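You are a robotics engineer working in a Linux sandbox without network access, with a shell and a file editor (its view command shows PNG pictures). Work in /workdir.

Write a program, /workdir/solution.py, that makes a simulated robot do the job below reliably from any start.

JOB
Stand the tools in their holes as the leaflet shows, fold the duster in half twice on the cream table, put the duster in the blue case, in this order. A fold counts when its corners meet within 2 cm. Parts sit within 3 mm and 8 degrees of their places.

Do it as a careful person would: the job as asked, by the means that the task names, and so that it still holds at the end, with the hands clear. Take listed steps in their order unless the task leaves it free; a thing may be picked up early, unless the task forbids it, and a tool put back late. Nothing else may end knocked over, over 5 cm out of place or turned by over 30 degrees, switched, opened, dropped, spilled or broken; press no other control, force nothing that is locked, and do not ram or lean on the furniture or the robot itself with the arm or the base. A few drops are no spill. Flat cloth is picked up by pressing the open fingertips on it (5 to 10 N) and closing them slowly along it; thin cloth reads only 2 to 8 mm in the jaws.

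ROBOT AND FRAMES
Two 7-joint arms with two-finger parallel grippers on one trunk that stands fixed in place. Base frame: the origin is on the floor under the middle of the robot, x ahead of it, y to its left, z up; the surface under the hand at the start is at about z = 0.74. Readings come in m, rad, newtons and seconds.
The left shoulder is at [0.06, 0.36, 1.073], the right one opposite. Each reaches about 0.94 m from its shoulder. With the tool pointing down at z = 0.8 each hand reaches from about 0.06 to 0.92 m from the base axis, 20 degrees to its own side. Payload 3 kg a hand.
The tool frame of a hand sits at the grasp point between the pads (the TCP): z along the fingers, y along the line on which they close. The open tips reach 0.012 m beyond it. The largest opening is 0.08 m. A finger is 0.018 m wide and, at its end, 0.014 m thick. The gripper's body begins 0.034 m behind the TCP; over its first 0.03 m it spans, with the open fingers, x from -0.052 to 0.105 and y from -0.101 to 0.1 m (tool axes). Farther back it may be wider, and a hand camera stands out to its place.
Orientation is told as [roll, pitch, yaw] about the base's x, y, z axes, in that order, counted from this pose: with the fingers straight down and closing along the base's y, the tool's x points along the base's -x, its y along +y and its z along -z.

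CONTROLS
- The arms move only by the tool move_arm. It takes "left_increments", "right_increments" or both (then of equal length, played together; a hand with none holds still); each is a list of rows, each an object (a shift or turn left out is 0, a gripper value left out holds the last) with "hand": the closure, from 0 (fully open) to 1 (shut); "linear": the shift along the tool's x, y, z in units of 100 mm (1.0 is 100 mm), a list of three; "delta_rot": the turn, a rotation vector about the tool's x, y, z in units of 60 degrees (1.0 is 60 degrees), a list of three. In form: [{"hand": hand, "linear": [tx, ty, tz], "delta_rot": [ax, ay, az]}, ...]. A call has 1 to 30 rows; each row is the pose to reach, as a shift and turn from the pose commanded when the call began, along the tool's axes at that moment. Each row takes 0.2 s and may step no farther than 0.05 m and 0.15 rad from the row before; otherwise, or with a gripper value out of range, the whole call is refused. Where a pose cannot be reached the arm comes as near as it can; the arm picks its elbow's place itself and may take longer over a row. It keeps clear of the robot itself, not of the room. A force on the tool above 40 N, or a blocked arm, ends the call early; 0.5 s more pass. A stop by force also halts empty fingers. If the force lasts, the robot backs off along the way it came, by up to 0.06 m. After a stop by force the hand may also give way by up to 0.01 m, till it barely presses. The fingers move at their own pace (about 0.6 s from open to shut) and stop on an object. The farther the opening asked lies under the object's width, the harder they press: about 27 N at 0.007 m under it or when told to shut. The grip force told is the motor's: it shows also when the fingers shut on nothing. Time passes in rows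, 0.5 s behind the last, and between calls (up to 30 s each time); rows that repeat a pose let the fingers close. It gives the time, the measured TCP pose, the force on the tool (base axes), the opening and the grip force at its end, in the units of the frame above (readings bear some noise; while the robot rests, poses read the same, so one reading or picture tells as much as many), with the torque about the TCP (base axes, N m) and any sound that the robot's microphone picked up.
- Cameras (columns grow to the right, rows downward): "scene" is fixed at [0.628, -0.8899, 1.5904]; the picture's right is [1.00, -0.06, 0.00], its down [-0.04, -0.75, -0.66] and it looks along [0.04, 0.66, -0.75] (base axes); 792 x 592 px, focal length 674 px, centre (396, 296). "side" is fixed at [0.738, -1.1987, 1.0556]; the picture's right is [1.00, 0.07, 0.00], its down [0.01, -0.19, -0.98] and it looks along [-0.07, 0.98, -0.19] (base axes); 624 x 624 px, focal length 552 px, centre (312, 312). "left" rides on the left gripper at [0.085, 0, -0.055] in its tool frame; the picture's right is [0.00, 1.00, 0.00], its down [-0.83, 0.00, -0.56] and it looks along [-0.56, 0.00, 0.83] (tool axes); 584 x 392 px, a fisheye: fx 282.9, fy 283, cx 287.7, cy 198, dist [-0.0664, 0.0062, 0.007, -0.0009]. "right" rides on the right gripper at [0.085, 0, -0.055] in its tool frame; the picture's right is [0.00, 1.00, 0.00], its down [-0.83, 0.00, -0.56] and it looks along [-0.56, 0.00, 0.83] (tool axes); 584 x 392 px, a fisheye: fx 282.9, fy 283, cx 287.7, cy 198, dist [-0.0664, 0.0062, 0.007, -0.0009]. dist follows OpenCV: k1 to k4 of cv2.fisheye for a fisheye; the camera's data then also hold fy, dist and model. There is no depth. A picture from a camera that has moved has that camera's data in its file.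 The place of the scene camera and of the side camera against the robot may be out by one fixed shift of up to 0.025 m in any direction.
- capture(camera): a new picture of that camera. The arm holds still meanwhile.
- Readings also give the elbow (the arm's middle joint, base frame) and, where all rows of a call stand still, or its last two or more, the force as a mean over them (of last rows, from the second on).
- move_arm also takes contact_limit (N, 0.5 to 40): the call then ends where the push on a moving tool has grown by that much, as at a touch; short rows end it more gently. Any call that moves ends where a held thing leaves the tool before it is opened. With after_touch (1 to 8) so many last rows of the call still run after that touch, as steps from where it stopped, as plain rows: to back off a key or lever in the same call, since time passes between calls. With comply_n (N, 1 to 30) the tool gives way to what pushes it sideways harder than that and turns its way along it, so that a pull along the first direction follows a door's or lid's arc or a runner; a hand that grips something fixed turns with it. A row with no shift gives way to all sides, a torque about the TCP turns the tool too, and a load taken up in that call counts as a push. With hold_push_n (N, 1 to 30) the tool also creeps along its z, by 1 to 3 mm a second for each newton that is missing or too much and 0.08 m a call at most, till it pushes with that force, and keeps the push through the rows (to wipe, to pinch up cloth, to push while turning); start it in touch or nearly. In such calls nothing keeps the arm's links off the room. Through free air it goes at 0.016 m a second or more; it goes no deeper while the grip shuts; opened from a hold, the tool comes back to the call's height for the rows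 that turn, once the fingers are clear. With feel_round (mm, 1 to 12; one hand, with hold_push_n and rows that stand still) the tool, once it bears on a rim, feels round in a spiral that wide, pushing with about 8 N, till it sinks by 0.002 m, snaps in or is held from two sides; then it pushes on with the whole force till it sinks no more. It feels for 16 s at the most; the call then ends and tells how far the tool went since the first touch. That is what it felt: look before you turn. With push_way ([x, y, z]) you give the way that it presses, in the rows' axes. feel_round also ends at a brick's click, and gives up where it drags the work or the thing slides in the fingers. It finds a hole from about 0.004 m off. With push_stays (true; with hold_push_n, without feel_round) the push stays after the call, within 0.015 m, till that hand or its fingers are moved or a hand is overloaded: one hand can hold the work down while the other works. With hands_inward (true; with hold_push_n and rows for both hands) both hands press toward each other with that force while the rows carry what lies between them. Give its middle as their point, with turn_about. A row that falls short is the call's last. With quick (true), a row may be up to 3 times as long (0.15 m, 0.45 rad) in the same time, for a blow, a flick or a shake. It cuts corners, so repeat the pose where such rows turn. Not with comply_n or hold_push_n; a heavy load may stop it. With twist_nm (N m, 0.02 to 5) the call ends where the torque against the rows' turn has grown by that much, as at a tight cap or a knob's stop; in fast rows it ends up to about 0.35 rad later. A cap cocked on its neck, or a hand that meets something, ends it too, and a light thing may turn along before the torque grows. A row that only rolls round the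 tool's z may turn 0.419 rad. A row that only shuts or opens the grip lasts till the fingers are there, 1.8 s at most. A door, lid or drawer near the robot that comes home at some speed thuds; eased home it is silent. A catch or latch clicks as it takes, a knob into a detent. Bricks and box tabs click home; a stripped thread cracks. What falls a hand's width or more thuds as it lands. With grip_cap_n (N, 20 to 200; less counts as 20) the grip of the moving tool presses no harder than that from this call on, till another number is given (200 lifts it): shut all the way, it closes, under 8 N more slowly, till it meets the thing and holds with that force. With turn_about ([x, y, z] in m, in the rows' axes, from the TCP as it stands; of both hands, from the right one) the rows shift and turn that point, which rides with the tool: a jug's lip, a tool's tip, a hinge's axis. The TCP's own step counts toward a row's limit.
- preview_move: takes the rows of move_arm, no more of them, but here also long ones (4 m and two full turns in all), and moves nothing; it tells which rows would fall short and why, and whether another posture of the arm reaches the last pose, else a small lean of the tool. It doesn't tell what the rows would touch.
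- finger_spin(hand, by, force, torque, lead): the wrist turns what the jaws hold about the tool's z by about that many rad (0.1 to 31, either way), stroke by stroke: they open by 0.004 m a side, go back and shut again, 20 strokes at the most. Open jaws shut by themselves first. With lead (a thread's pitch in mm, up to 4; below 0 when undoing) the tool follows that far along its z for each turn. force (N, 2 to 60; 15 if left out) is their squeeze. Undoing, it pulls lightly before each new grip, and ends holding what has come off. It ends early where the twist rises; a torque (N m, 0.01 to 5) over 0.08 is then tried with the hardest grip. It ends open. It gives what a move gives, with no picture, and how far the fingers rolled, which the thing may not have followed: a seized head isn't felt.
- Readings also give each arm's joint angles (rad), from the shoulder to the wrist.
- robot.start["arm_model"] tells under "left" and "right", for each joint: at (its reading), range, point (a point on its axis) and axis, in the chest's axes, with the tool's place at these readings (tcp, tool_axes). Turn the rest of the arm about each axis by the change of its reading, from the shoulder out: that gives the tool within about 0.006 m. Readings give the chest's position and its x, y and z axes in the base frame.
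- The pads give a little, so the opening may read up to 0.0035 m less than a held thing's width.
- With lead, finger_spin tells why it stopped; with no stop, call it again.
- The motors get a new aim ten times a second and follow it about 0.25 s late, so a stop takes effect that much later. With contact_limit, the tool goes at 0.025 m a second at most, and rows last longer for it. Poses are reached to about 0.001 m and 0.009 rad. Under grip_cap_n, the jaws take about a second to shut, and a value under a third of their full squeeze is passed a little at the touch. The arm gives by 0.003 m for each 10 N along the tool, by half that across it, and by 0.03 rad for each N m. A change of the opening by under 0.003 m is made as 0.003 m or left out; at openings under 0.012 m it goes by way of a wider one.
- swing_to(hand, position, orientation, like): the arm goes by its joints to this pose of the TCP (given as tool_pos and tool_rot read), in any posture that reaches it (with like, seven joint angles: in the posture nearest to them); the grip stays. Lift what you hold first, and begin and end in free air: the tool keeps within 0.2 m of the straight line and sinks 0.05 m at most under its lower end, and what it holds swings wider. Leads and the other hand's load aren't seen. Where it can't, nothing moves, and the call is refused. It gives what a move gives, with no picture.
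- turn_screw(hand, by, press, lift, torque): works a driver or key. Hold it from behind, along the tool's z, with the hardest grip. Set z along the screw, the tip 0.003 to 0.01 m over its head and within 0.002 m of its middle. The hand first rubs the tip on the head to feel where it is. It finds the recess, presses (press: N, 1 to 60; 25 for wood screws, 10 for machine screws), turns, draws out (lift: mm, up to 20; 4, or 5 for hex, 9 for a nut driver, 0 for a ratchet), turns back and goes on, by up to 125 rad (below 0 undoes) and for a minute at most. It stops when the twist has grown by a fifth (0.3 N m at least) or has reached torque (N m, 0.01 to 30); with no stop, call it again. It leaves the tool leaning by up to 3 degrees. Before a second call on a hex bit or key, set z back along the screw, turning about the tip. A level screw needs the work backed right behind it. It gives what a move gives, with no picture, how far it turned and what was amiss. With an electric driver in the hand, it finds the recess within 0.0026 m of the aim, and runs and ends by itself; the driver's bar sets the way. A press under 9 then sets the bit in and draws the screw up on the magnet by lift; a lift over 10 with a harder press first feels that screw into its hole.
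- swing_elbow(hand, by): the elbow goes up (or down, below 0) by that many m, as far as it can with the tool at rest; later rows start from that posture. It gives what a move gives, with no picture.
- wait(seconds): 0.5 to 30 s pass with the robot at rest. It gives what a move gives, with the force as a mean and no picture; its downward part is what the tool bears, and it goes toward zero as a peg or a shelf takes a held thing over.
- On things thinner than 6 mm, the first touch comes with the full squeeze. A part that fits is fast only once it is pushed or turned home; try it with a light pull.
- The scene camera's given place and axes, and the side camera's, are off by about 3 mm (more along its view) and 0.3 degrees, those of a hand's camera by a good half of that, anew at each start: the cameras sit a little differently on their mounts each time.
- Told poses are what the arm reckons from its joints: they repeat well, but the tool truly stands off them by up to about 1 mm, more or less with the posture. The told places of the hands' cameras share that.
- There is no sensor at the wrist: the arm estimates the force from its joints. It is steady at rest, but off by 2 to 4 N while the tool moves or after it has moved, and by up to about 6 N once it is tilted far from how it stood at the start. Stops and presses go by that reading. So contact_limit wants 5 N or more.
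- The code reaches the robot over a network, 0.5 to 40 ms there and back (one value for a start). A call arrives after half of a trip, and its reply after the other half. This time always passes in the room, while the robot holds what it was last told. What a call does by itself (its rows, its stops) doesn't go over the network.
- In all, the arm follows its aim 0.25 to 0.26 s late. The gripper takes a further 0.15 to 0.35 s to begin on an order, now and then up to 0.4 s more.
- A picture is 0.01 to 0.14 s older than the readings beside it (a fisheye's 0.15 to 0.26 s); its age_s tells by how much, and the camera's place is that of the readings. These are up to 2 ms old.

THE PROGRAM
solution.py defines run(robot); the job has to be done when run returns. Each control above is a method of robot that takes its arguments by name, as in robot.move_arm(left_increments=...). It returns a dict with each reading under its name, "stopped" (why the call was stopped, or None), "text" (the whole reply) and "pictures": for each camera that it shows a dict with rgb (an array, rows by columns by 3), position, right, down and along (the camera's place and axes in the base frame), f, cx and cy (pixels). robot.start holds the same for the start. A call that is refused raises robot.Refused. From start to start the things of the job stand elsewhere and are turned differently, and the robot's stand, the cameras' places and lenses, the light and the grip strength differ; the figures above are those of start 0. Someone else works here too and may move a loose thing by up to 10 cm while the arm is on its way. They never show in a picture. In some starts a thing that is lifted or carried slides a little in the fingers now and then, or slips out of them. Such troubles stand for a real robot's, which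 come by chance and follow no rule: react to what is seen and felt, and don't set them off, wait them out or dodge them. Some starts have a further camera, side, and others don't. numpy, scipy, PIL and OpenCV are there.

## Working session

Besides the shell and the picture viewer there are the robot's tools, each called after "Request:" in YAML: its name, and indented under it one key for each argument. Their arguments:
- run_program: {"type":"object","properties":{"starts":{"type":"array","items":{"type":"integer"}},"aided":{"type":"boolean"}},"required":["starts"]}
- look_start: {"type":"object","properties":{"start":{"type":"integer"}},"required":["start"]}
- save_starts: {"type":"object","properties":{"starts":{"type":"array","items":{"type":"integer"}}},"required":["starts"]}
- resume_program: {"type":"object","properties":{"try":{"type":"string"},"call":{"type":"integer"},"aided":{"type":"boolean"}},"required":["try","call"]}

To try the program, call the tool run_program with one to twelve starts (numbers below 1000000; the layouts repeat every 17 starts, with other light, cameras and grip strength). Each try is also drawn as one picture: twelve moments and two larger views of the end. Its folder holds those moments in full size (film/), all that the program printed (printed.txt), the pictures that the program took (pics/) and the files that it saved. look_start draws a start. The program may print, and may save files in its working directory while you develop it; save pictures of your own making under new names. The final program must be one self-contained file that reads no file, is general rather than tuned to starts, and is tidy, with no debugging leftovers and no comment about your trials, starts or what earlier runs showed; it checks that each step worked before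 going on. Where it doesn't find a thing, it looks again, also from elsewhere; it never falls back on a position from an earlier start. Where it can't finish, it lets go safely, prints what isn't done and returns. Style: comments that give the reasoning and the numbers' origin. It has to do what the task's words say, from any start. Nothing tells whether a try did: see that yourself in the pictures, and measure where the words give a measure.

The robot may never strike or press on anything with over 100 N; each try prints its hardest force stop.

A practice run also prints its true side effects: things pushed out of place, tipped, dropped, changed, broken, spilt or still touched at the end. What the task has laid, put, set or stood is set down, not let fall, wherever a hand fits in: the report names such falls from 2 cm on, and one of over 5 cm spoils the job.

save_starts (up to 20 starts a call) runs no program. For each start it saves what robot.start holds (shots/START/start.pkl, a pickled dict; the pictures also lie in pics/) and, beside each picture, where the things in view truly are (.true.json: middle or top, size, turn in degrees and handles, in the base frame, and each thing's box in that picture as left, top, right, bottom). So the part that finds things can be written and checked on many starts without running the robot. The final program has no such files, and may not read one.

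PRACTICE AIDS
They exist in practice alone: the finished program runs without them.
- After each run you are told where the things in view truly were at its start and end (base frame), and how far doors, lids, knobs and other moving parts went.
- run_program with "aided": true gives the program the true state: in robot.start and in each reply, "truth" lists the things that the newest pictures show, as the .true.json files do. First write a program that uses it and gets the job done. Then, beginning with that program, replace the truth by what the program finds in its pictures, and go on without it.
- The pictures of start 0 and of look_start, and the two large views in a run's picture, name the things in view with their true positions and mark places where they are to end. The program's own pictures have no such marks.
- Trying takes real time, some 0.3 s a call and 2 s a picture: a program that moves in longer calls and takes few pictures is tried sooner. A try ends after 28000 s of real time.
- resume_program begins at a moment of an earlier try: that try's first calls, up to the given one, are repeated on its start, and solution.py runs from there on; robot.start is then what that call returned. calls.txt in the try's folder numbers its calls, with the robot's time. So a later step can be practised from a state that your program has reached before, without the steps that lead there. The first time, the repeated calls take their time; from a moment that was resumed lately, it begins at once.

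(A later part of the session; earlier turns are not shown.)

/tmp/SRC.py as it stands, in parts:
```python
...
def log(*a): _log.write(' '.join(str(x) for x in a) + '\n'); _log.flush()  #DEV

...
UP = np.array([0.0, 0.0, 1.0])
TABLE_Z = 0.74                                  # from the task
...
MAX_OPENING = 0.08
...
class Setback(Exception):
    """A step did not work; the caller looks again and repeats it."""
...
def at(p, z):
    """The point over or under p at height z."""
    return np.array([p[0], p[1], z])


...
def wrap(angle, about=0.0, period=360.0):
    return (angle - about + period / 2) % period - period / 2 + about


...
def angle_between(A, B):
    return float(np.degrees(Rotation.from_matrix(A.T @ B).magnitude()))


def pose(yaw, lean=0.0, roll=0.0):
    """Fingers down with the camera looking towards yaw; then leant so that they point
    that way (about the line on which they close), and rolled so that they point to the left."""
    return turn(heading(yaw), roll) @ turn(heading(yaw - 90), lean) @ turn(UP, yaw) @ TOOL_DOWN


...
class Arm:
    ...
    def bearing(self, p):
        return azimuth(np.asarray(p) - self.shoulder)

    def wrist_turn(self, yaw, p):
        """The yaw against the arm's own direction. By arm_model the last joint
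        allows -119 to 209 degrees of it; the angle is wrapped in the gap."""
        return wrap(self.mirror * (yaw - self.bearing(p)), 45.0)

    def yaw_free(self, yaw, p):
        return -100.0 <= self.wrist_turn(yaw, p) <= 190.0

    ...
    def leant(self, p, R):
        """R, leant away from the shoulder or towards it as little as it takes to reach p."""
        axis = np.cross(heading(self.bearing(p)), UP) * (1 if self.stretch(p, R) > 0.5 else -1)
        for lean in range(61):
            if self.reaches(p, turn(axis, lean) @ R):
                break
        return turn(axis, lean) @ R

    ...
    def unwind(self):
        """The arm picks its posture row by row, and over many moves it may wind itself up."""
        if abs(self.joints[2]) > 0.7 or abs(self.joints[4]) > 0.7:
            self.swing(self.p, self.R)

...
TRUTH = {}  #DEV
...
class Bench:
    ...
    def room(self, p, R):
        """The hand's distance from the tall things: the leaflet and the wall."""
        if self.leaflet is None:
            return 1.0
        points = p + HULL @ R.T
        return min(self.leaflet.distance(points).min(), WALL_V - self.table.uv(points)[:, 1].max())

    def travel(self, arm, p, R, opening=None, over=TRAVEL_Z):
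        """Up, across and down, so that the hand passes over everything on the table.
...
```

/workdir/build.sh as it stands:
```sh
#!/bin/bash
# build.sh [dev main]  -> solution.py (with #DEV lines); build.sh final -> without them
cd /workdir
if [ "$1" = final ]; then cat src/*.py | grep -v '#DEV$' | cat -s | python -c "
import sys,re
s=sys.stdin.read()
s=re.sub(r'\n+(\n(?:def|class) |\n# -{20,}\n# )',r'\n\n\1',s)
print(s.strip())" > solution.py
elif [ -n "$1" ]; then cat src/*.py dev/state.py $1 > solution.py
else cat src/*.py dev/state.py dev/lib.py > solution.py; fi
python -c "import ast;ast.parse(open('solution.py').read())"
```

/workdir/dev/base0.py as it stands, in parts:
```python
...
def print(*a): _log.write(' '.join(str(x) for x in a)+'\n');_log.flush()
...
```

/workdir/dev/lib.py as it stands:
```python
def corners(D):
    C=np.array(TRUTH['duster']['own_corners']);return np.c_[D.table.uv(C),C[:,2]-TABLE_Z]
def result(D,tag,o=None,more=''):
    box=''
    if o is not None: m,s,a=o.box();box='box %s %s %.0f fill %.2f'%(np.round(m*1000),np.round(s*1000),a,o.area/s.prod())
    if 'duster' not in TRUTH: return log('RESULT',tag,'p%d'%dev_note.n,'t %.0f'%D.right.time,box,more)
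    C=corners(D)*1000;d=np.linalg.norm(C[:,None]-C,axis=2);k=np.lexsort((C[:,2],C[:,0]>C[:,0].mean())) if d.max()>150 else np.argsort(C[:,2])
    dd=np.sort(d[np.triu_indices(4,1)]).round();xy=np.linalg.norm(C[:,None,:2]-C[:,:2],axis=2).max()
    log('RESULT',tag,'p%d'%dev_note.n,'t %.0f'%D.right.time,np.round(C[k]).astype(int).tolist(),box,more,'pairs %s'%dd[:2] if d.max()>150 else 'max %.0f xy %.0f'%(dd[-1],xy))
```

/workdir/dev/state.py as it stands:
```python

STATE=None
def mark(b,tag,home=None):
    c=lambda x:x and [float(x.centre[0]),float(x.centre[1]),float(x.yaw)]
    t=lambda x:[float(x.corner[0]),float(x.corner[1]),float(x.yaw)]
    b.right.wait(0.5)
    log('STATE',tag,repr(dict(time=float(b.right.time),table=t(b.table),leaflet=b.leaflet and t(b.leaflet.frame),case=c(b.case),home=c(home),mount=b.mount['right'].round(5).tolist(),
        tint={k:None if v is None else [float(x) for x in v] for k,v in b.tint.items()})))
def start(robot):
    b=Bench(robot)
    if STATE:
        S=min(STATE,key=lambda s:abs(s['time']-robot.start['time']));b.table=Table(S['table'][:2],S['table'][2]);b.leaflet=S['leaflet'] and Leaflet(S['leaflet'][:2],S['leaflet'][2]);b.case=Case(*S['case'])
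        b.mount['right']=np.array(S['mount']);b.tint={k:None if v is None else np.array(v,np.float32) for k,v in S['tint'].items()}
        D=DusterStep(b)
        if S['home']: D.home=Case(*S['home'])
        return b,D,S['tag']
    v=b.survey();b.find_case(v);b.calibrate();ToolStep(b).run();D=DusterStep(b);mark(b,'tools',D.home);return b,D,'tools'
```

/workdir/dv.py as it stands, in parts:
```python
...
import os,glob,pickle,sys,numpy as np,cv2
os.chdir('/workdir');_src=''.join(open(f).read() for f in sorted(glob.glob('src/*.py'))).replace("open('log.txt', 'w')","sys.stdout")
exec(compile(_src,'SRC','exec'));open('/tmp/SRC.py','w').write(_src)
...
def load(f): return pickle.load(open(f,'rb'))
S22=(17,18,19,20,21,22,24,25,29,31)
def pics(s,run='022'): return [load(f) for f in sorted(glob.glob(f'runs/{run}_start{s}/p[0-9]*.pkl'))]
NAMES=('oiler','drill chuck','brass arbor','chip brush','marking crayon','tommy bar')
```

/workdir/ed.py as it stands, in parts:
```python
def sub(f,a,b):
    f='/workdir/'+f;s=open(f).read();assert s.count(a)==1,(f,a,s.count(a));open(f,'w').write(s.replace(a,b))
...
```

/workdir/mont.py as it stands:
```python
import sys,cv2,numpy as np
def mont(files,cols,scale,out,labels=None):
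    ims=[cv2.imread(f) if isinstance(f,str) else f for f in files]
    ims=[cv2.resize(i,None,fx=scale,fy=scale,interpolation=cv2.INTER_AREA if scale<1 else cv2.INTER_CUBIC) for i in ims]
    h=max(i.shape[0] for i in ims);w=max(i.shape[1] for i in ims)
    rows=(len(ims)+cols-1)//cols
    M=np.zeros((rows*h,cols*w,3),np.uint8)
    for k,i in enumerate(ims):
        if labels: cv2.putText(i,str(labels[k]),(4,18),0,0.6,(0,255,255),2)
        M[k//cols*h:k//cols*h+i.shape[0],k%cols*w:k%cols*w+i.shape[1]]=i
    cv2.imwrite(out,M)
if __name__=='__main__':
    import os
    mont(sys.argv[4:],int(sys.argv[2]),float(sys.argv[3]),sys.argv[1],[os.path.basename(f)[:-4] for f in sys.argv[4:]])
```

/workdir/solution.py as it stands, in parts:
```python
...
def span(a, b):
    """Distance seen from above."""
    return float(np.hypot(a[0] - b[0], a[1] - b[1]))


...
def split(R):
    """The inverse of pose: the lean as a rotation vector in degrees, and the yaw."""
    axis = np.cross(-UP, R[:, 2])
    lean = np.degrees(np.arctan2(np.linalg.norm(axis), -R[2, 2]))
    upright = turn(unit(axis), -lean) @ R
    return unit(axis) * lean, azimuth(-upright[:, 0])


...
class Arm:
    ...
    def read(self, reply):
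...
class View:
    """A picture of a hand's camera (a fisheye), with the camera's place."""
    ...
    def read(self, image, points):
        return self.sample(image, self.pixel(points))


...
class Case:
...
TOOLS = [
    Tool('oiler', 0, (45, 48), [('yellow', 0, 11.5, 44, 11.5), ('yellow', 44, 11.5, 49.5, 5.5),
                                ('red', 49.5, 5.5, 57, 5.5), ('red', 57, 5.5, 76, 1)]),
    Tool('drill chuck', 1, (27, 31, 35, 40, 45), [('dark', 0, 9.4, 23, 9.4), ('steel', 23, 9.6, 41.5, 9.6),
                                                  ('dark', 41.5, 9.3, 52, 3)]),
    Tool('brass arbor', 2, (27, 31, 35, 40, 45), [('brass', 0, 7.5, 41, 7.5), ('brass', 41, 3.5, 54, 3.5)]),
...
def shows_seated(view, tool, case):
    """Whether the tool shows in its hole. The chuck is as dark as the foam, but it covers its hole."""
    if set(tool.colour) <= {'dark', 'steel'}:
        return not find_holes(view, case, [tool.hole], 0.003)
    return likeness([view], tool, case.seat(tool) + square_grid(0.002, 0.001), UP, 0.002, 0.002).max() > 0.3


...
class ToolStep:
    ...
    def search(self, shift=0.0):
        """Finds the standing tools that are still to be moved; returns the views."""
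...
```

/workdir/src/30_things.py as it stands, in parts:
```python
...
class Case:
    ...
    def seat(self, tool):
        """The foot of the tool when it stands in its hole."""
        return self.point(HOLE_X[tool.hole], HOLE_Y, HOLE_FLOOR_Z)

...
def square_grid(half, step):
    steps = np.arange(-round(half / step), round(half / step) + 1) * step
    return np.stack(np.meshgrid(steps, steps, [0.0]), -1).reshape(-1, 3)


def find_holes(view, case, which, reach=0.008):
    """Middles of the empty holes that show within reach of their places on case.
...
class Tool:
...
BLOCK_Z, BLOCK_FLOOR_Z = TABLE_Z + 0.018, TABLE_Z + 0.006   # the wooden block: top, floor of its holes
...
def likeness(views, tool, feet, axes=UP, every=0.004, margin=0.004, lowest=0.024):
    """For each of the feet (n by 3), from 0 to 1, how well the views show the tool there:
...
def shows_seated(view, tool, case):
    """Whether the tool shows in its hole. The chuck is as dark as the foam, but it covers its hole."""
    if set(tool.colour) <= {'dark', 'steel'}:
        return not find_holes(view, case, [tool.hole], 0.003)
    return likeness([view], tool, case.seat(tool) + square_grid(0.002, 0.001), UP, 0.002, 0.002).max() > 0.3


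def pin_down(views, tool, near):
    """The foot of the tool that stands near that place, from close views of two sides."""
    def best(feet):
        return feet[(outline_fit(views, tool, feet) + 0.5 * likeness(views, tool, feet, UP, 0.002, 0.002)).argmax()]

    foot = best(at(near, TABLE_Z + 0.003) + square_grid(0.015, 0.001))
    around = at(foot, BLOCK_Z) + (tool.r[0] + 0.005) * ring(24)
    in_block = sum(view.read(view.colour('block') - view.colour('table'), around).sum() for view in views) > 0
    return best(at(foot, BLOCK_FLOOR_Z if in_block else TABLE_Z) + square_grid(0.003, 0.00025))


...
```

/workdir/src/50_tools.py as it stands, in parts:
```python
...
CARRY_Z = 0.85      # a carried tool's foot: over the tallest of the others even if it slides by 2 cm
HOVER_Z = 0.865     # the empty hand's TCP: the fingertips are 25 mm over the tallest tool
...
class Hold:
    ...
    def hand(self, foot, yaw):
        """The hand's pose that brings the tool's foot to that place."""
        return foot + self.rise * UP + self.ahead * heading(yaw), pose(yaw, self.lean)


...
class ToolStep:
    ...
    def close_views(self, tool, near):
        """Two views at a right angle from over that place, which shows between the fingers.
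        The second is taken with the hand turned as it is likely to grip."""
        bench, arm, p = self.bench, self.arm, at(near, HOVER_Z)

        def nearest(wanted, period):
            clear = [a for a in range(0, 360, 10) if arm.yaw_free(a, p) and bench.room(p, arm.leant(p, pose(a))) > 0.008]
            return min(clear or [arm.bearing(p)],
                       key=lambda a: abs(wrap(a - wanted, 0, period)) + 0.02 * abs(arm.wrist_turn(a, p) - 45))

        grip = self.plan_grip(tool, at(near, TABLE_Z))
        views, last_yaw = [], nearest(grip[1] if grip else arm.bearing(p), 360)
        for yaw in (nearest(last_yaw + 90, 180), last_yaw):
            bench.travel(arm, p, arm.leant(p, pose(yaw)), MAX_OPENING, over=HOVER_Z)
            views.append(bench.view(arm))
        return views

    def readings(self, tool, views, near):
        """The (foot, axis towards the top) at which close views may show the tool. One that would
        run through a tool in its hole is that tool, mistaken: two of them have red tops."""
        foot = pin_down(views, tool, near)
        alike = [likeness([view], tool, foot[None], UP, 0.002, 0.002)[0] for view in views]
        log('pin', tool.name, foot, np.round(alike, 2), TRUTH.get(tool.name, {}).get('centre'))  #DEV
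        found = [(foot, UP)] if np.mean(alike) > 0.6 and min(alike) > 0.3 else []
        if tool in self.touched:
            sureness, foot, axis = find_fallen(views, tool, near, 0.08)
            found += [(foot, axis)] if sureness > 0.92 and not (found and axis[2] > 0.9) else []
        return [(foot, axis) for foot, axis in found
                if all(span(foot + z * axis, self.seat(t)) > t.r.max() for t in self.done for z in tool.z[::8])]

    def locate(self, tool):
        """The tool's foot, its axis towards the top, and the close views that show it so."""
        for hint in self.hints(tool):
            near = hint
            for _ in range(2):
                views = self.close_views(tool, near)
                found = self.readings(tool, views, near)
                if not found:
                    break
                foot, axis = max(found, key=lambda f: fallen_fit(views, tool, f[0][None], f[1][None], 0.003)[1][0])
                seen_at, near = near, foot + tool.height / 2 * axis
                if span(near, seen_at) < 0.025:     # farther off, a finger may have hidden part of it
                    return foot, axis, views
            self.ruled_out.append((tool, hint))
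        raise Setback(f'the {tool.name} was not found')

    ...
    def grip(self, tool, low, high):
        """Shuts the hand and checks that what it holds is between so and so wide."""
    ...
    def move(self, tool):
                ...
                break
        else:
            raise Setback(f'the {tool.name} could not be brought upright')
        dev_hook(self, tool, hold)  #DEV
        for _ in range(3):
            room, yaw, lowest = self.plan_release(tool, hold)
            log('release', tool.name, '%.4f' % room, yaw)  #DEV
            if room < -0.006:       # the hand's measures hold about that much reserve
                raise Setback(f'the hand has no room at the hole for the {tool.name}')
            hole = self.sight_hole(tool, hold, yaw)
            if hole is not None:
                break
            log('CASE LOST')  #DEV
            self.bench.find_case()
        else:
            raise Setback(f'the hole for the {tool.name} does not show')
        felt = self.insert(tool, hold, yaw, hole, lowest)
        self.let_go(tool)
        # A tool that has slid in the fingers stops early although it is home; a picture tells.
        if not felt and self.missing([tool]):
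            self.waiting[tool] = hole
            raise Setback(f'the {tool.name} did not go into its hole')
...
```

```bash
cd /workdir; sed -n 331,660p src/70_duster.py
```

```text
            outline = self.find(0.36, 0.2)
            if np.mean((outline.points[:, 0] > 0.29) & (outline.points[:, 1] < 0.36)) < 0.03 \
                    and np.mean(outline.points[:, 1] < 0.3) < 0.03:
                return slide_case(self.bench, Case(*self.table.point(*CASE_ASIDE)[:2], self.table.yaw))
            try:
                self.grab(outline)
                self.move(arm, (*self.table.uv(arm.p), 1.17, 70), (0.11, 0.49, 1.15, 80))
                arm.wait(1)
                self.move(arm, (0.11, 0.49, 0.95, 80), (0.13, 0.46, 0.79, 80), step=0.025)
            except Setback as setback:
                log('SETBACK', setback)  #DEV
            self.let_go(arm)
        raise Setback('the duster could not be moved out of the way')

    # -- spreading

    def pull_out(self, outline):
        """One hand lets a heap hang and draws it out along u, long enough for two hands. It takes
        the sharpest tip that has bare table round it, else a handful."""
        arm, rim = self.right, outline.rim
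        worth = (np.linalg.norm(rim - outline.points.mean(0), axis=1) - outline.bluntness()
                 - 10 * self.off_walls(rim) - (rim[:, 1] > 0.26) - ~self.untried(rim))
        tip = rim[worth.argmax()]
        inward = outline.inward(tip)
        touch = self.plan_touch(arm, tip + BITE * inward, azimuth(inward) + np.array([0, 180, 20, 200, -20, 160]), 0.06)
        if touch and worth.max() > -0.4:
            self.tried.append(tip)
            self.pinch(arm, outline, touch, inward, 0.06)
        else:
            self.grab(outline)
        self.lay_out(arm)

    def lay_out(self, arm):
        yaw, start, end = (90, 0.12, 0.30) if arm is self.right else (0, 0.2, 0.04)
        self.move(arm, (*self.table.uv(arm.p), max(arm.p[2], 1.1), self.yaw_of(arm)), (start, 0.15, 1.15, yaw))
        self.check_held(arm)
        self.move(arm, (start, 0.15, 0.93, yaw), (end, 0.15, 0.79, yaw), step=0.035)
        self.let_go(arm)
        self.tried = []

    def take_edge(self, outline):
        """Both hands pinch the best edge near its ends, across it, with one fingertip on the cloth:
        this takes only the top layer. False if no edge will do."""
        # A flap along one side stays in the jaws round after round; lifted by a side edge, it falls open.
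        stuck = 0.65 * SIDE ** 2 < outline.area < min(self.last_area + 0.05 * SIDE ** 2, 0.9 * SIDE ** 2)
        stuck = stuck and not outline.front_hem()
        self.last_area = 0 if stuck else outline.area
        opening, gather = 0.044, 0.03       # so much cloth buckles up between the fingers
        for a, b, outward in outline.edges(stuck):
            corners = outline.corner(a), outline.corner(b)
            whole = all(c is not None for c in corners) and abs(span(*corners) - SIDE) < 0.014
            a, b = corners if whole else (a, b)
            along, bite = unit(b - a), BITE if whole else BITE + 0.004      # a heap's tips are round
            places = np.array([outline.rim_at(place, outward) + (opening / 2 - gather) * outward
                               for place in (a + bite * along, b - bite * along)])
            fingertips = np.vstack([places + reach * outward for reach in (-opening / 2 - 0.01, opening / 2 - 0.005)])
            if not (self.bare(fingertips).all() and self.untried(places).all()):
                continue
            touches = [self.plan_touch(arm, place, [azimuth(way * along)], opening, lean_apart(span(*places)))
                       for arm, place, way in zip((self.left, self.right), places, (1, -1))]
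            if all(touches):
                break
        else:
            return False
        log('edge', a, b, whole, '%.3f' % span(a, b), 'stuck' * stuck)  #DEV
        self.step_aside(self.right)
        for arm, place, touch in zip((self.left, self.right), places, touches):
            try:
                self.pinch(arm, outline, touch, -outward, opening)
            except Setback:
                self.tried.append(place)
                raise
        return True

    def spread(self, outline):
        """One round of spreading. Both hands hang the duster before the table's front edge and draw
        it onto the top: the edge smooths out the lower corners, which would land tucked under."""
        if not self.take_edge(outline):
            return self.pull_out(outline)
        spacing, u = span(self.left.p, self.right.p) - 0.004, 0.165
        self.carry(spacing, (u, 0.15, 0.93, 0), (u, 0.09, 1.06, 0))
        # Where the robot stands close to the table, its own shoulder may cut this part short.
        self.carry(spacing, (u, 0.04, 1.06, -40), (u, -0.04, 1.05, -50), (u, -0.04, 0.92, -50), step=0.03,
                   must_arrive=False)
        self.carry(spacing, (u, 0.04, 0.88, -35), (u, 0.13, 0.83, 0), (u, 0.29, 0.78, 5), step=0.022)
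        self.let_go(self.left, self.right)
        self.step_aside(self.left)
        self.tried = []

    # -- folding

    def take_middle(self, outline):
        """If the duster lies flat, both hands pinch the middles of its side hems, with both
        fingertips on the cloth. At a smaller opening than this they slide without raising a fold."""
        hem, opening = outline.front_hem(), 0.05
        if hem is None or outline.area < 0.85 * SIDE ** 2:
            return False
        along = unit(hem[1] - hem[0])
        back, plans = across(along), []
        for arm, corner, way in zip((self.left, self.right), hem, (1, -1)):
            middle = corner + SIDE / 2 * back
            rim = outline.rim_at(middle, -way * along)
            place = rim + way * BITE * along
            touch = self.plan_touch(arm, place, [azimuth(way * along)], opening)
            if not (touch and span(rim, middle) < 0.015 and self.bare([place - 0.05 * back, place + 0.05 * back]).all()):
                return False
            plans.append((arm, touch, way * along))
        self.step_aside(self.right)
        for arm, touch, inward in plans:
            self.pinch(arm, outline, touch, inward, opening, firm=0.002)
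        return True

    def fold_once(self):
        """Hanging from its middle line the duster folds itself, and no corner needs to be handled.
        It is drawn onto the table as a strip along u that stands out over the table's end."""
        spacing = span(self.left.p, self.right.p) + 0.003    # a slack crease would sag into a bow
        u = SIDE / 2 - OVERHANG
        self.carry(spacing, (u, 0.16, 0.85, 0), (u, 0.09, 0.93, 0), step=0.025)
        self.carry(spacing, (u, 0.04, 0.93, -40), (u, -0.04, 0.92, -50), (u, -0.04, 0.84, -50), step=0.03,
                   must_arrive=False)
        self.carry(spacing, (u, 0.04, 0.82, -35), (u, 0.13, 0.80, 0), (u, 0.205, 0.785, 0), step=0.02)
        self.carry(spacing, (u, 0.22, 0.768, 0), step=0.01)
        self.let_go(self.left, self.right)
        self.step_aside(self.left)

    def tips_at(self, u, v, z, roll, opening=None, rows=1, yaw=90):
        """A goal for the right hand's fingertips; they close in the plane of the second fold."""
        R = self.axes(yaw, 0, roll * np.sign(yaw))
        return to(self.table.point(u, v, z) - TIP * R[:, 2], R, opening, rows)

    def scoop(self, outline, v, yaw):
        """Takes all layers where they stand out over the table's end; a pinch from above would get
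        only the upper one. The lower finger rises beside the table and lifts them, then stays there
        while the upper one comes down: closing from both sides would push the layers out of step."""
        arm = self.right
        outside = min(outline.rim_at(np.array([0.0, v]), np.array([-1.0, 0.0]))[0] - 0.014, -0.032)

        def lower_tip(u, z, roll, opening, rows=1):
            half = opening / 2 * heading(-roll)
            return self.tips_at(u + half[0], v, z + half[1], roll, opening, rows, yaw)

        self.bench.travel(arm, *lower_tip(outside, 0.78, -35, MAX_OPENING)[:3])
        # The flatter the better, but where the robot stands close to the table its own base is in the way.
        for roll in (-65, -58, -50, -42, -35):
            if arm.attempt(lower_tip(outside, 0.712, roll, MAX_OPENING), step=0.02):
                break
        arm.go(lower_tip(-SCOOP_GAP, 0.712, roll, MAX_OPENING, rows=3), lower_tip(-SCOOP_GAP, 0.745, roll, MAX_OPENING, rows=4),
               *(lower_tip(-SCOOP_GAP, 0.745, roll, w) for w in np.arange(0.072, 0.012, -0.008)),
               lower_tip(-SCOOP_GAP, 0.745, roll, 0.016, rows=2), lower_tip(-SCOOP_GAP, 0.745, roll, 0.0, rows=3), to())
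        self.bench.view(arm); self.dev('scoop', '%.3f %.3f' % (v, outside), roll, arm.force)  #DEV
        self.check_held(arm)

    def fold_again(self, outline):
        """Lays the end that stands out on the far one. The new crease is to stand out in its turn,
        so the strip is first pulled that far. The hand stays low and rolls forward early, so that
        the corners beside it droop the way they are to lie. Returns where the lower corners lay."""
        arm, tips = self.right, self.tips_at
        u, v = outline.front_corner(-1)
        grip, bite = 0.058, -u - SCOOP_GAP      # nearer to the corners, the other wing would flop over
        v += grip
        if not 0.006 < bite < 0.03:
            raise Setback('the strip does not stand out as it should')
        self.scoop(outline, v, 90)
        arm.go(tips(-0.012, v, 0.775, -25), step=0.015)
        pull = -0.156 + bite
        for _ in range(3):
            arm.go(tips(pull, v, 0.80, 15), tips(-0.04, v, 0.81, 15), tips(0.015, v, 0.825, 15), step=0.015)
            end, side = Outline(self.bench.view(arm), self.table, CLOTH_Z + 0.002).front_corner(1)
            self.dev('far end', '%.3f %.3f %.3f %.3f' % (end, side, pull, bite))  #DEV
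            too_far = end - (SIDE / 2 - OVERHANG + 0.004)
            if too_far > 0.03:
                raise Setback('the lower layer has stayed behind')
            if too_far < 0.004:
                break
            pull -= too_far
        self.check_held(arm)
        u, v = end - bite - 0.004, side + grip      # the upper half creeps forward by 4 mm as it is laid down
        arm.go(tips(u - 0.045, v, 0.805, 35), tips(u + 0.002, v, 0.78, 35), tips(u, v, 0.76, 28, rows=5),
               tips(u, v, 0.76, 25, 0.024, rows=4), tips(u + 0.024, v, 0.758, 22, rows=4),
               tips(u + 0.028, v, 0.775, 15), step=0.01)
        self.bench.view(arm); result(self, 'landed')  #DEV
        # A light stroke towards the corners, just over the four layers, lays them down.
        arm.attempt(tips(end - 0.07, side + 0.022, 0.78, 0, 0.0), tips(end - 0.06, side + 0.017, 0.751, 0),
                    tips(end + 0.015, side + 0.01, 0.75, 0), step=0.008)
        arm.go(to(arm.p + 0.03 * UP, rows=2), to(at(arm.p, 0.87), opening=MAX_OPENING), step=0.025)
        return np.array([end, side])

    # -- checking the corners

    def corner_view(self, frame, way, z, slant):
        """layer_corners as (u, v), seen from as low as the hand has room; the camera
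        stands straight over the corner, or inwards along u by slant times its height."""
        arm, table = self.right, self.table
        for height, yaw in itertools.product((0.88, 0.90, 0.92, 0.94), (90, 90 - 45 * way[0]) if slant else (90, 45, 0)):
            R, camera = self.axes(yaw, -18), frame.point(-way[0] * slant * (height - z), 0, height)
            p = camera - R @ HAND_CAMERA
            if arm.yaw_free(table.yaw + yaw, p) and hand_clearance(p, R, MAX_OPENING, self.bench.case.standing()) > 0.012:
                break
        view = self.bench.look(camera, table.yaw + yaw)
        return [table.uv(frame.point(*corner)) for corner in layer_corners(view, frame, way, z)]

    def corner_gaps(self, outline, way, ground, layers, hidden=None):
        """How far apart the corners are that point that way, seen from above and in space. A corner that
        is tucked under cannot be seen, but it props the top one up, and that shows in a slanting view.
        hidden is where the lower corners were seen before they were covered."""
        z, slant = ground + 0.0025 * layers, 0.7
        frame = Table(self.table.point(*outline.tip(way)), self.table.yaw + outline.box()[2])
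        top, outer = self.corner_view(frame, way, z, 0)
        corners = [top, outer] + ([] if hidden is None else [hidden])
        apart = max(span(a, b) for a, b in itertools.combinations(corners, 2))
        n = dev_note.n  #DEV
        if ground < TABLE_Z + 0.001 and way[0] < 0:
            result(self, 'closeS', None, 'est %s' % np.round(1000 * (outer - top)))  #DEV
            return apart, apart     # over the table's end both layers droop
        height = z - ground + way[0] * (self.corner_view(frame, way, z, slant)[1] - top)[0] / slant
        result(self, 'close%s' % ('S' if z < 0.748 else 'T' if z < 0.754 else 'C'), None, 'est %s %s apart %.0f h %.0f' % (np.round(1000 * (outer - top)), hidden is not None and np.round(1000 * (hidden - top)), 1000 * apart, 1000 * height))  #DEV
        return apart, np.hypot(apart, height)

    # -- putting it into the case

    def put_away(self, outline):
        """Takes all four layers at the middle of the crease and tows the duster, lying flat, round and
        over the case's wall; lifted by one point it would collapse."""
        arm, table, case = self.right, self.table, self.bench.case
        v = np.median(outline.points[outline.points[:, 0] < 0.03, 1])
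        self.scoop(outline, v, -90)
        arm.go(self.tips_at(-0.01, v, 0.77, -30, yaw=-90), step=0.01)
        # The duster turns about a point 0.09 m behind the grip, which is steered onto the case's middle line.
        inside = Table(case.point(0, INSIDE_Y), case.yaw)
        pivot, course, goals = inside.uv(arm.p + 0.09 * table.U), 180 + wrap(table.yaw - case.yaw), []
        while pivot[0] + 0.09 < 0.05 or course > 45:
            steer = np.clip(azimuth((0.08, -pivot[1])) - course, -7, 7)
            course += steer
            pivot += heading(course)[:2] * (0.004 if abs(steer) == 7 or pivot[0] > -0.05 else 0.008)
            x, y = pivot + 0.09 * heading(course)[:2]
            z = np.interp(x, (-0.2, -0.13, -0.03, 0.052), (0.775, 0.805, 0.805, 0.768))
            goals.append(to(inside.point(x, y, z), pose(case.yaw + course + 90, 0, 15)))
        arm.go(*goals)
        self.check_held(arm)
        arm.attempt(to(opening=0.024, rows=4), to(arm.p + 0.01 * inside.U + 0.015 * UP, rows=2),
                    to(at(arm.p + 0.01 * inside.U, TRAVEL_Z), opening=MAX_OPENING))

    # -- the two steps as a whole

    def recover(self):
        """After a setback: what is still held is laid down on the table, and both hands are cleared."""
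        arms = self.right, self.left
        holder = next((arm for arm in arms if self.holds(arm) and arm.p[2] > TABLE_Z + 0.03), None)
        for arm in arms:
            if arm is not holder:
                arm.attempt(to(opening=MAX_OPENING, rows=4))
        for arm in arms:
            try:
                if arm is holder:
                    self.step_aside(arm.other)
                    self.lay_out(arm)
                self.step_aside(arm)
            except Setback as setback:
                log('SETBACK2', setback)  #DEV
                # Over the table the duster may be let go anywhere; before it, the hand first comes back.
                u, v = self.table.uv(arm.p)
                arm.attempt(to(self.table.point(max(u, 0.1), max(v, 0.1), arm.p[2] + 0.02)))
                arm.attempt(to(opening=MAX_OPENING, rows=4))
                arm.rise()

    def expect(self, condition, complaint):
        if not condition:
            raise Setback(complaint)

    def expect_corners(self, gaps, limits, leeway, where):
        self.expect(np.all(np.array(gaps) < np.minimum(np.array(limits) + leeway, 0.019)), f'the corners do not meet {where}')

    def fold_and_store(self, leeway):
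        """From the duster held flat by both hands to the duster in the case. Corners may be 0.02 m apart;
        each stage may add a few mm, so the earlier ones are held to less."""
        self.fold_once()
        mark(self.bench, 'fold1', self.home)  #DEV
        outline = self.look(0.13, 0.16, 1.02)
        result(self, 'fold1', outline)  #DEV
        self.expect(outline.measures(SIDE, SIDE / 2), 'the first fold is not a plain strip')
        for way in ((1, -1), (-1, -1)):
            self.expect_corners(self.corner_gaps(outline, way, TABLE_Z, 2), (0.010, 0.014), leeway, 'after the first fold')
        lower = self.fold_again(outline)
        mark(self.bench, 'fold2', self.home)  #DEV
        outline = self.look(0.07, 0.16, 0.98, TABLE_Z + 0.008)
        result(self, 'fold2', outline)  #DEV
        self.expect(outline.measures(SIDE / 2, SIDE / 2), 'the second fold is not a plain square')
        self.expect_corners(self.corner_gaps(outline, (1, -1), TABLE_Z, 4, lower), (0.012, 0.018), leeway, 'after the second fold')
        self.put_away(outline)
        mark(self.bench, 'case', self.home)  #DEV
        middle = self.table.uv(self.bench.case.point(0, INSIDE_Y))
        outline = self.look(*middle, 1.0, FLOOR_Z + 0.008)
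        result(self, 'case', outline)  #DEV
        self.expect(outline.measures(SIDE / 2, SIDE / 2) and span(outline.box()[0], middle) < 0.03, 'the duster does not lie square in the case')
        self.expect_corners(self.corner_gaps(outline, (-1, 1), FLOOR_Z, 4), (0.013, 0.018), leeway, 'in the case')

    def run(self):
        """A fold that is not good is shaken out and made anew: spreading works from any lay."""
        folds = 0
        for _ in range(60):
            if self.right.time > V.get('until', 9999): break  #DEV
            try:
                log('ROUND %.0f' % self.right.time)  #DEV
                outline = self.find(0.17, 0.19)
                if self.take_middle(outline):
                    folds += 1
                    return self.fold_and_store(min(0.0005 * (folds - 1), 0.004))
                self.spread(outline)
            except Setback as setback:
                log('SETBACK', setback)  #DEV
                self.recover()
        raise Setback('no fold came out with its corners together')

    def return_case(self):
        """The case goes back to where it stood, and the duster is to lie in it as before."""
        bench = self.bench
        if not bench.measure_case(bench.case):
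            bench.find_case()
        slide_case(bench, self.home)
        self.look(*self.table.uv(bench.case.point(0, INSIDE_Y)), 1.0, FLOOR_Z + 0.008); result(self, 'home')  #DEV
```

```bash
cd /workdir; cat ed.py; cat > /tmp/a.py <<'E'
from ed import *
f='src/50_tools.py'
sub(f,'''        """Two views at a right angle from over that place, which shows between the fingers.
        The second is taken with the hand turned as it is likely to grip."""
        bench, arm, p = self.bench, self.arm, at(near, HOVER_Z)

        def nearest(wanted, period):
            clear = [a for a in range(0, 360, 10) if arm.yaw_free(a, p) and bench.room(p, arm.leant(p, pose(a))) > 0.008]
            return min(clear or [arm.bearing(p)],
                       key=lambda a: abs(wrap(a - wanted, 0, period)) + 0.02 * abs(arm.wrist_turn(a, p) - 45))

''','''        """Two views at a right angle from over that place, which shows between the fingers; none if the
        hand has no room there. The second is taken with the hand turned as it is likely to grip."""
        bench, arm, p = self.bench, self.arm, at(near, HOVER_Z)
        poses = {a: arm.leant(p, pose(a)) for a in range(0, 360, 10) if arm.yaw_free(a, p)}
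        clear = [a for a, R in poses.items() if bench.room(p, R) > 0.008 and angle_between(R, pose(a)) < 35]
        if not clear:
            return []

        def nearest(wanted, period):
            return min(clear, key=lambda a: abs(wrap(a - wanted, 0, period)) + 0.02 * abs(arm.wrist_turn(a, p) - 45))

''')
sub(f,'''            bench.travel(arm, p, arm.leant(p, pose(yaw)), MAX_OPENING, over=HOVER_Z)
            views.append''','''            bench.travel(arm, p, poses[yaw], MAX_OPENING, over=HOVER_Z)
            views.append''')
sub(f,'''                found = self.readings(tool, views, near)
''','''                found = views and self.readings(tool, views, near)
''')
sub(f,'''        foot = pin_down(views, tool, near)
        alike = [likeness([view], tool, foot[None], UP, 0.002, 0.002)[0] for view in views]
        log('pin', tool.name, foot, np.round(alike, 2), TRUTH.get(tool.name, {}).get('centre'))  #DEV
        found = [(foot, UP)] if np.mean(alike) > 0.6 and min(alike) > 0.3 else []
''','''        found = []
        for on_block in (False, True) if tool in self.touched else (False,):    # one that fell may stand on its top
            foot = pin_down(views, tool, near, on_block)
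            alike = [likeness([view], tool, foot[None], UP, 0.002, 0.002)[0] for view in views]
            log('pin', tool.name, foot, np.round(alike, 2), TRUTH.get(tool.name, {}).get('centre'))  #DEV
            found += [(foot, UP)] if np.mean(alike) > 0.6 and min(alike) > 0.3 and (foot[2] == BLOCK_Z) == on_block else []
''')
sub(f,'''                raise Setback(f'the hand has no room at the hole for the {tool.name}')
''','''                raise Setback(f'the hand has no room at the hole for the {tool.name}')
            if hold.ahead:      # bringing a fallen tool upright winds the arm up
                p, R = hold.hand(at(self.seat(tool), CARRY_Z + 0.06), yaw)
                self.bench.travel(self.arm, p, self.arm.leant(p, R), over=p[2])
                self.arm.unwind()
''')
f='src/30_things.py'
sub(f,'''    """Whether the tool shows in its hole. The chuck is as dark as the foam, but it covers its hole."""
    if set(tool.colour) <= {'dark', 'steel'}:
        return not find_holes(view, case, [tool.hole], 0.003)
    return likeness([view], tool, case.seat(tool) + square_grid(0.002, 0.001), UP, 0.002, 0.002).max() > 0.3
''','''    """Whether the tool shows in its hole. Dark parts look much like the foam, so for
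    tools that have them the hole must be covered; the chuck has little else to show."""
    if 'dark' in tool.colour and find_holes(view, case, [tool.hole], 0.003):
        return False
    alike = likeness([view], tool, case.seat(tool) + square_grid(0.002, 0.001), UP, 0.002, 0.002).max()
    return alike > 0.3 or set(tool.colour) <= {'dark', 'steel'}
''')
sub(f,'''def pin_down(views, tool, near):
    """The foot of the tool that stands near that place, from close views of two sides."""''','''def pin_down(views, tool, near, on_block=False):
    """The foot of the tool that stands near that place, from close views of two sides.
    Where the block is round it, it stands in one of its holes unless on_block."""''')
sub(f,'''    foot = best(at(near, TABLE_Z + 0.003) + square_grid(0.015, 0.001))''','''    z = BLOCK_Z if on_block else BLOCK_FLOOR_Z
    foot = best(at(near, BLOCK_Z if on_block else TABLE_Z + 0.003) + square_grid(0.015, 0.001))''')
sub(f,'''at(foot, BLOCK_FLOOR_Z if in_block else TABLE_Z)''','''at(foot, z if in_block else TABLE_Z)''')
E
python - < /tmp/a.py; ./build.sh; ls runs | tail -9; ls runs/075_start150 | tail -30; grep -n -E 'not seated|FINAL|case fit' runs/075_start150/log.txt | tail; grep -n -E 'not seated|FINAL|case fit' runs/075_start154/log.txt | tail
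```

```text
def sub(f,a,b):
    f='/workdir/'+f;s=open(f).read();assert s.count(a)==1,(f,a,s.count(a));open(f,'w').write(s.replace(a,b))
def between(f,a,b,new):
    """replace from the start of a up to (not including) b; b None = end of file"""
    f='/workdir/'+f;s=open(f).read();assert s.count(a)==1,(f,a,s.count(a));i=s.index(a);j=len(s) if b is None else s.index(b,i+1);open(f,'w').write(s[:i]+new+s[j:])
074_start146
075_start147
075_start148
075_start149
075_start150
075_start151
075_start152
075_start153
075_start154
p048.pkl
p049.pkl
p050.pkl
p051.pkl
p052.pkl
p053.pkl
p054.pkl
p055.pkl
p056.pkl
p057.pkl
p058.pkl
p059.pkl
p060.pkl
p061.pkl
p062.pkl
p063.pkl
p064.pkl
p065.pkl
p066.pkl
p067.pkl
p068.pkl
p069.pkl
p070.pkl
p071.pkl
p072.pkl
p073.pkl
p074.pkl
pics
printed.txt
solution.py
2:case fit [ 0.597  -0.1391  0.    ] 309.8 0.99 [0.594, -0.139, 0.753] -50.0
115:case fit [ 0.5746 -0.1185  0.    ] 316.9 0.97 [0.574, -0.119, 0.753] -43.0
129:case fit [ 0.5747 -0.1184  0.    ] 316.8 0.95 [0.574, -0.119, 0.753] -43.0
130:not seated ['tommy bar']
149:case fit [ 0.5739 -0.1194  0.    ] 316.5 0.95 [0.573, -0.12, 0.753] -43.0
150:not seated []
151:FINAL []
2:case fit [ 0.5671 -0.1746  0.    ] 213.0 0.97 [0.568, -0.175, 0.753] -147.0
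105:case fit [ 0.5635 -0.1787  0.    ] 212.0 0.93 [0.564, -0.178, 0.753] -148.0
106:not seated []
107:FINAL []
```

```bash
cd /workdir; cat dv.py | head -40; cat > /tmp/a.py <<'E'
import pickle,glob,re,os,numpy as np
src=open('solution.py').read().replace("open('log.txt', 'w')","open('/dev/null','w')")
exec(src)
for d in sorted(glob.glob('runs/07[345]_start*')):
    L=open(d+'/log.txt').read()
    if 'FINAL' not in L: continue
    ps=sorted(glob.glob(d+'/p[0-9]*.pkl'))
    m=re.search(r'mount \[(.*?)\] \[(.*?)\]',L);mount=np.r_[np.array(m[1].split(),float)/1000,np.radians(np.array(m[2].split(),float))]
    c=re.findall(r'case fit \[(.*?)\] (\S+)',L)[-1];case=Case(*np.array(c[0].split(),float)[:2],float(c[1]))
    tint=View(pickle.load(open(ps[0],'rb'))[0]).tint
    pic,T,p,R=pickle.load(open(ps[-1],'rb'))
    v=View(pic,0.08,mount,tint)
    tr=[t.name in T and span(T[t.name]['centre'],case.seat(t))<0.004 and T[t.name]['tilt']<8 for t in TOOLS]
    print(d[5:],''.join('01'[bool(x)] for x in tr),''.join('01'[bool(shows_seated(v,t,case))] for t in TOOLS))
E
python - < /tmp/a.py
```

```text
"""offline access to the sources"""
import os,glob,pickle,sys,numpy as np,cv2
os.chdir('/workdir');_src=''.join(open(f).read() for f in sorted(glob.glob('src/*.py'))).replace("open('log.txt', 'w')","sys.stdout")
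exec(compile(_src,'SRC','exec'));open('/tmp/SRC.py','w').write(_src)
from mont import mont
def load(f): return pickle.load(open(f,'rb'))
S22=(17,18,19,20,21,22,24,25,29,31)
def pics(s,run='022'): return [load(f) for f in sorted(glob.glob(f'runs/{run}_start{s}/p[0-9]*.pkl'))]
NAMES=('oiler','drill chuck','brass arbor','chip brush','marking crayon','tommy bar')
073_start135 111111 111111
073_start136 011111 011111
073_start137 111111 111111
073_start138 111111 111111
073_start139 111111 111111
073_start140 111111 111111
074_start141 110111 110111
074_start142 111111 111111
074_start143 111111 111111
074_start145 111111 111111
074_start146 000000 010000
075_start147 101111 101111
075_start148 111011 111011
075_start149 110111 110111
075_start150 111011 111011
075_start151 000000 010000
075_start152 111011 111011
075_start153 111011 111011
075_start154 111111 111111
```

```bash
cd /workdir; ./build.sh; tail -c 600 solution.py
```

```text
ox %s %s %.0f fill %.2f'%(np.round(m*1000),np.round(s*1000),a,o.area/s.prod())
    if 'duster' not in TRUTH: return log('RESULT',tag,'p%d'%dev_note.n,'t %.0f'%D.right.time,box,more)
    C=corners(D)*1000;d=np.linalg.norm(C[:,None]-C,axis=2);k=np.lexsort((C[:,2],C[:,0]>C[:,0].mean())) if d.max()>150 else np.argsort(C[:,2])
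    dd=np.sort(d[np.triu_indices(4,1)]).round();xy=np.linalg.norm(C[:,None,:2]-C[:,:2],axis=2).max()
    log('RESULT',tag,'p%d'%dev_note.n,'t %.0f'%D.right.time,np.round(C[k]).astype(int).tolist(),box,more,'pairs %s'%dd[:2] if d.max()>150 else 'max %.0f xy %.0f'%(dd[-1],xy))
```

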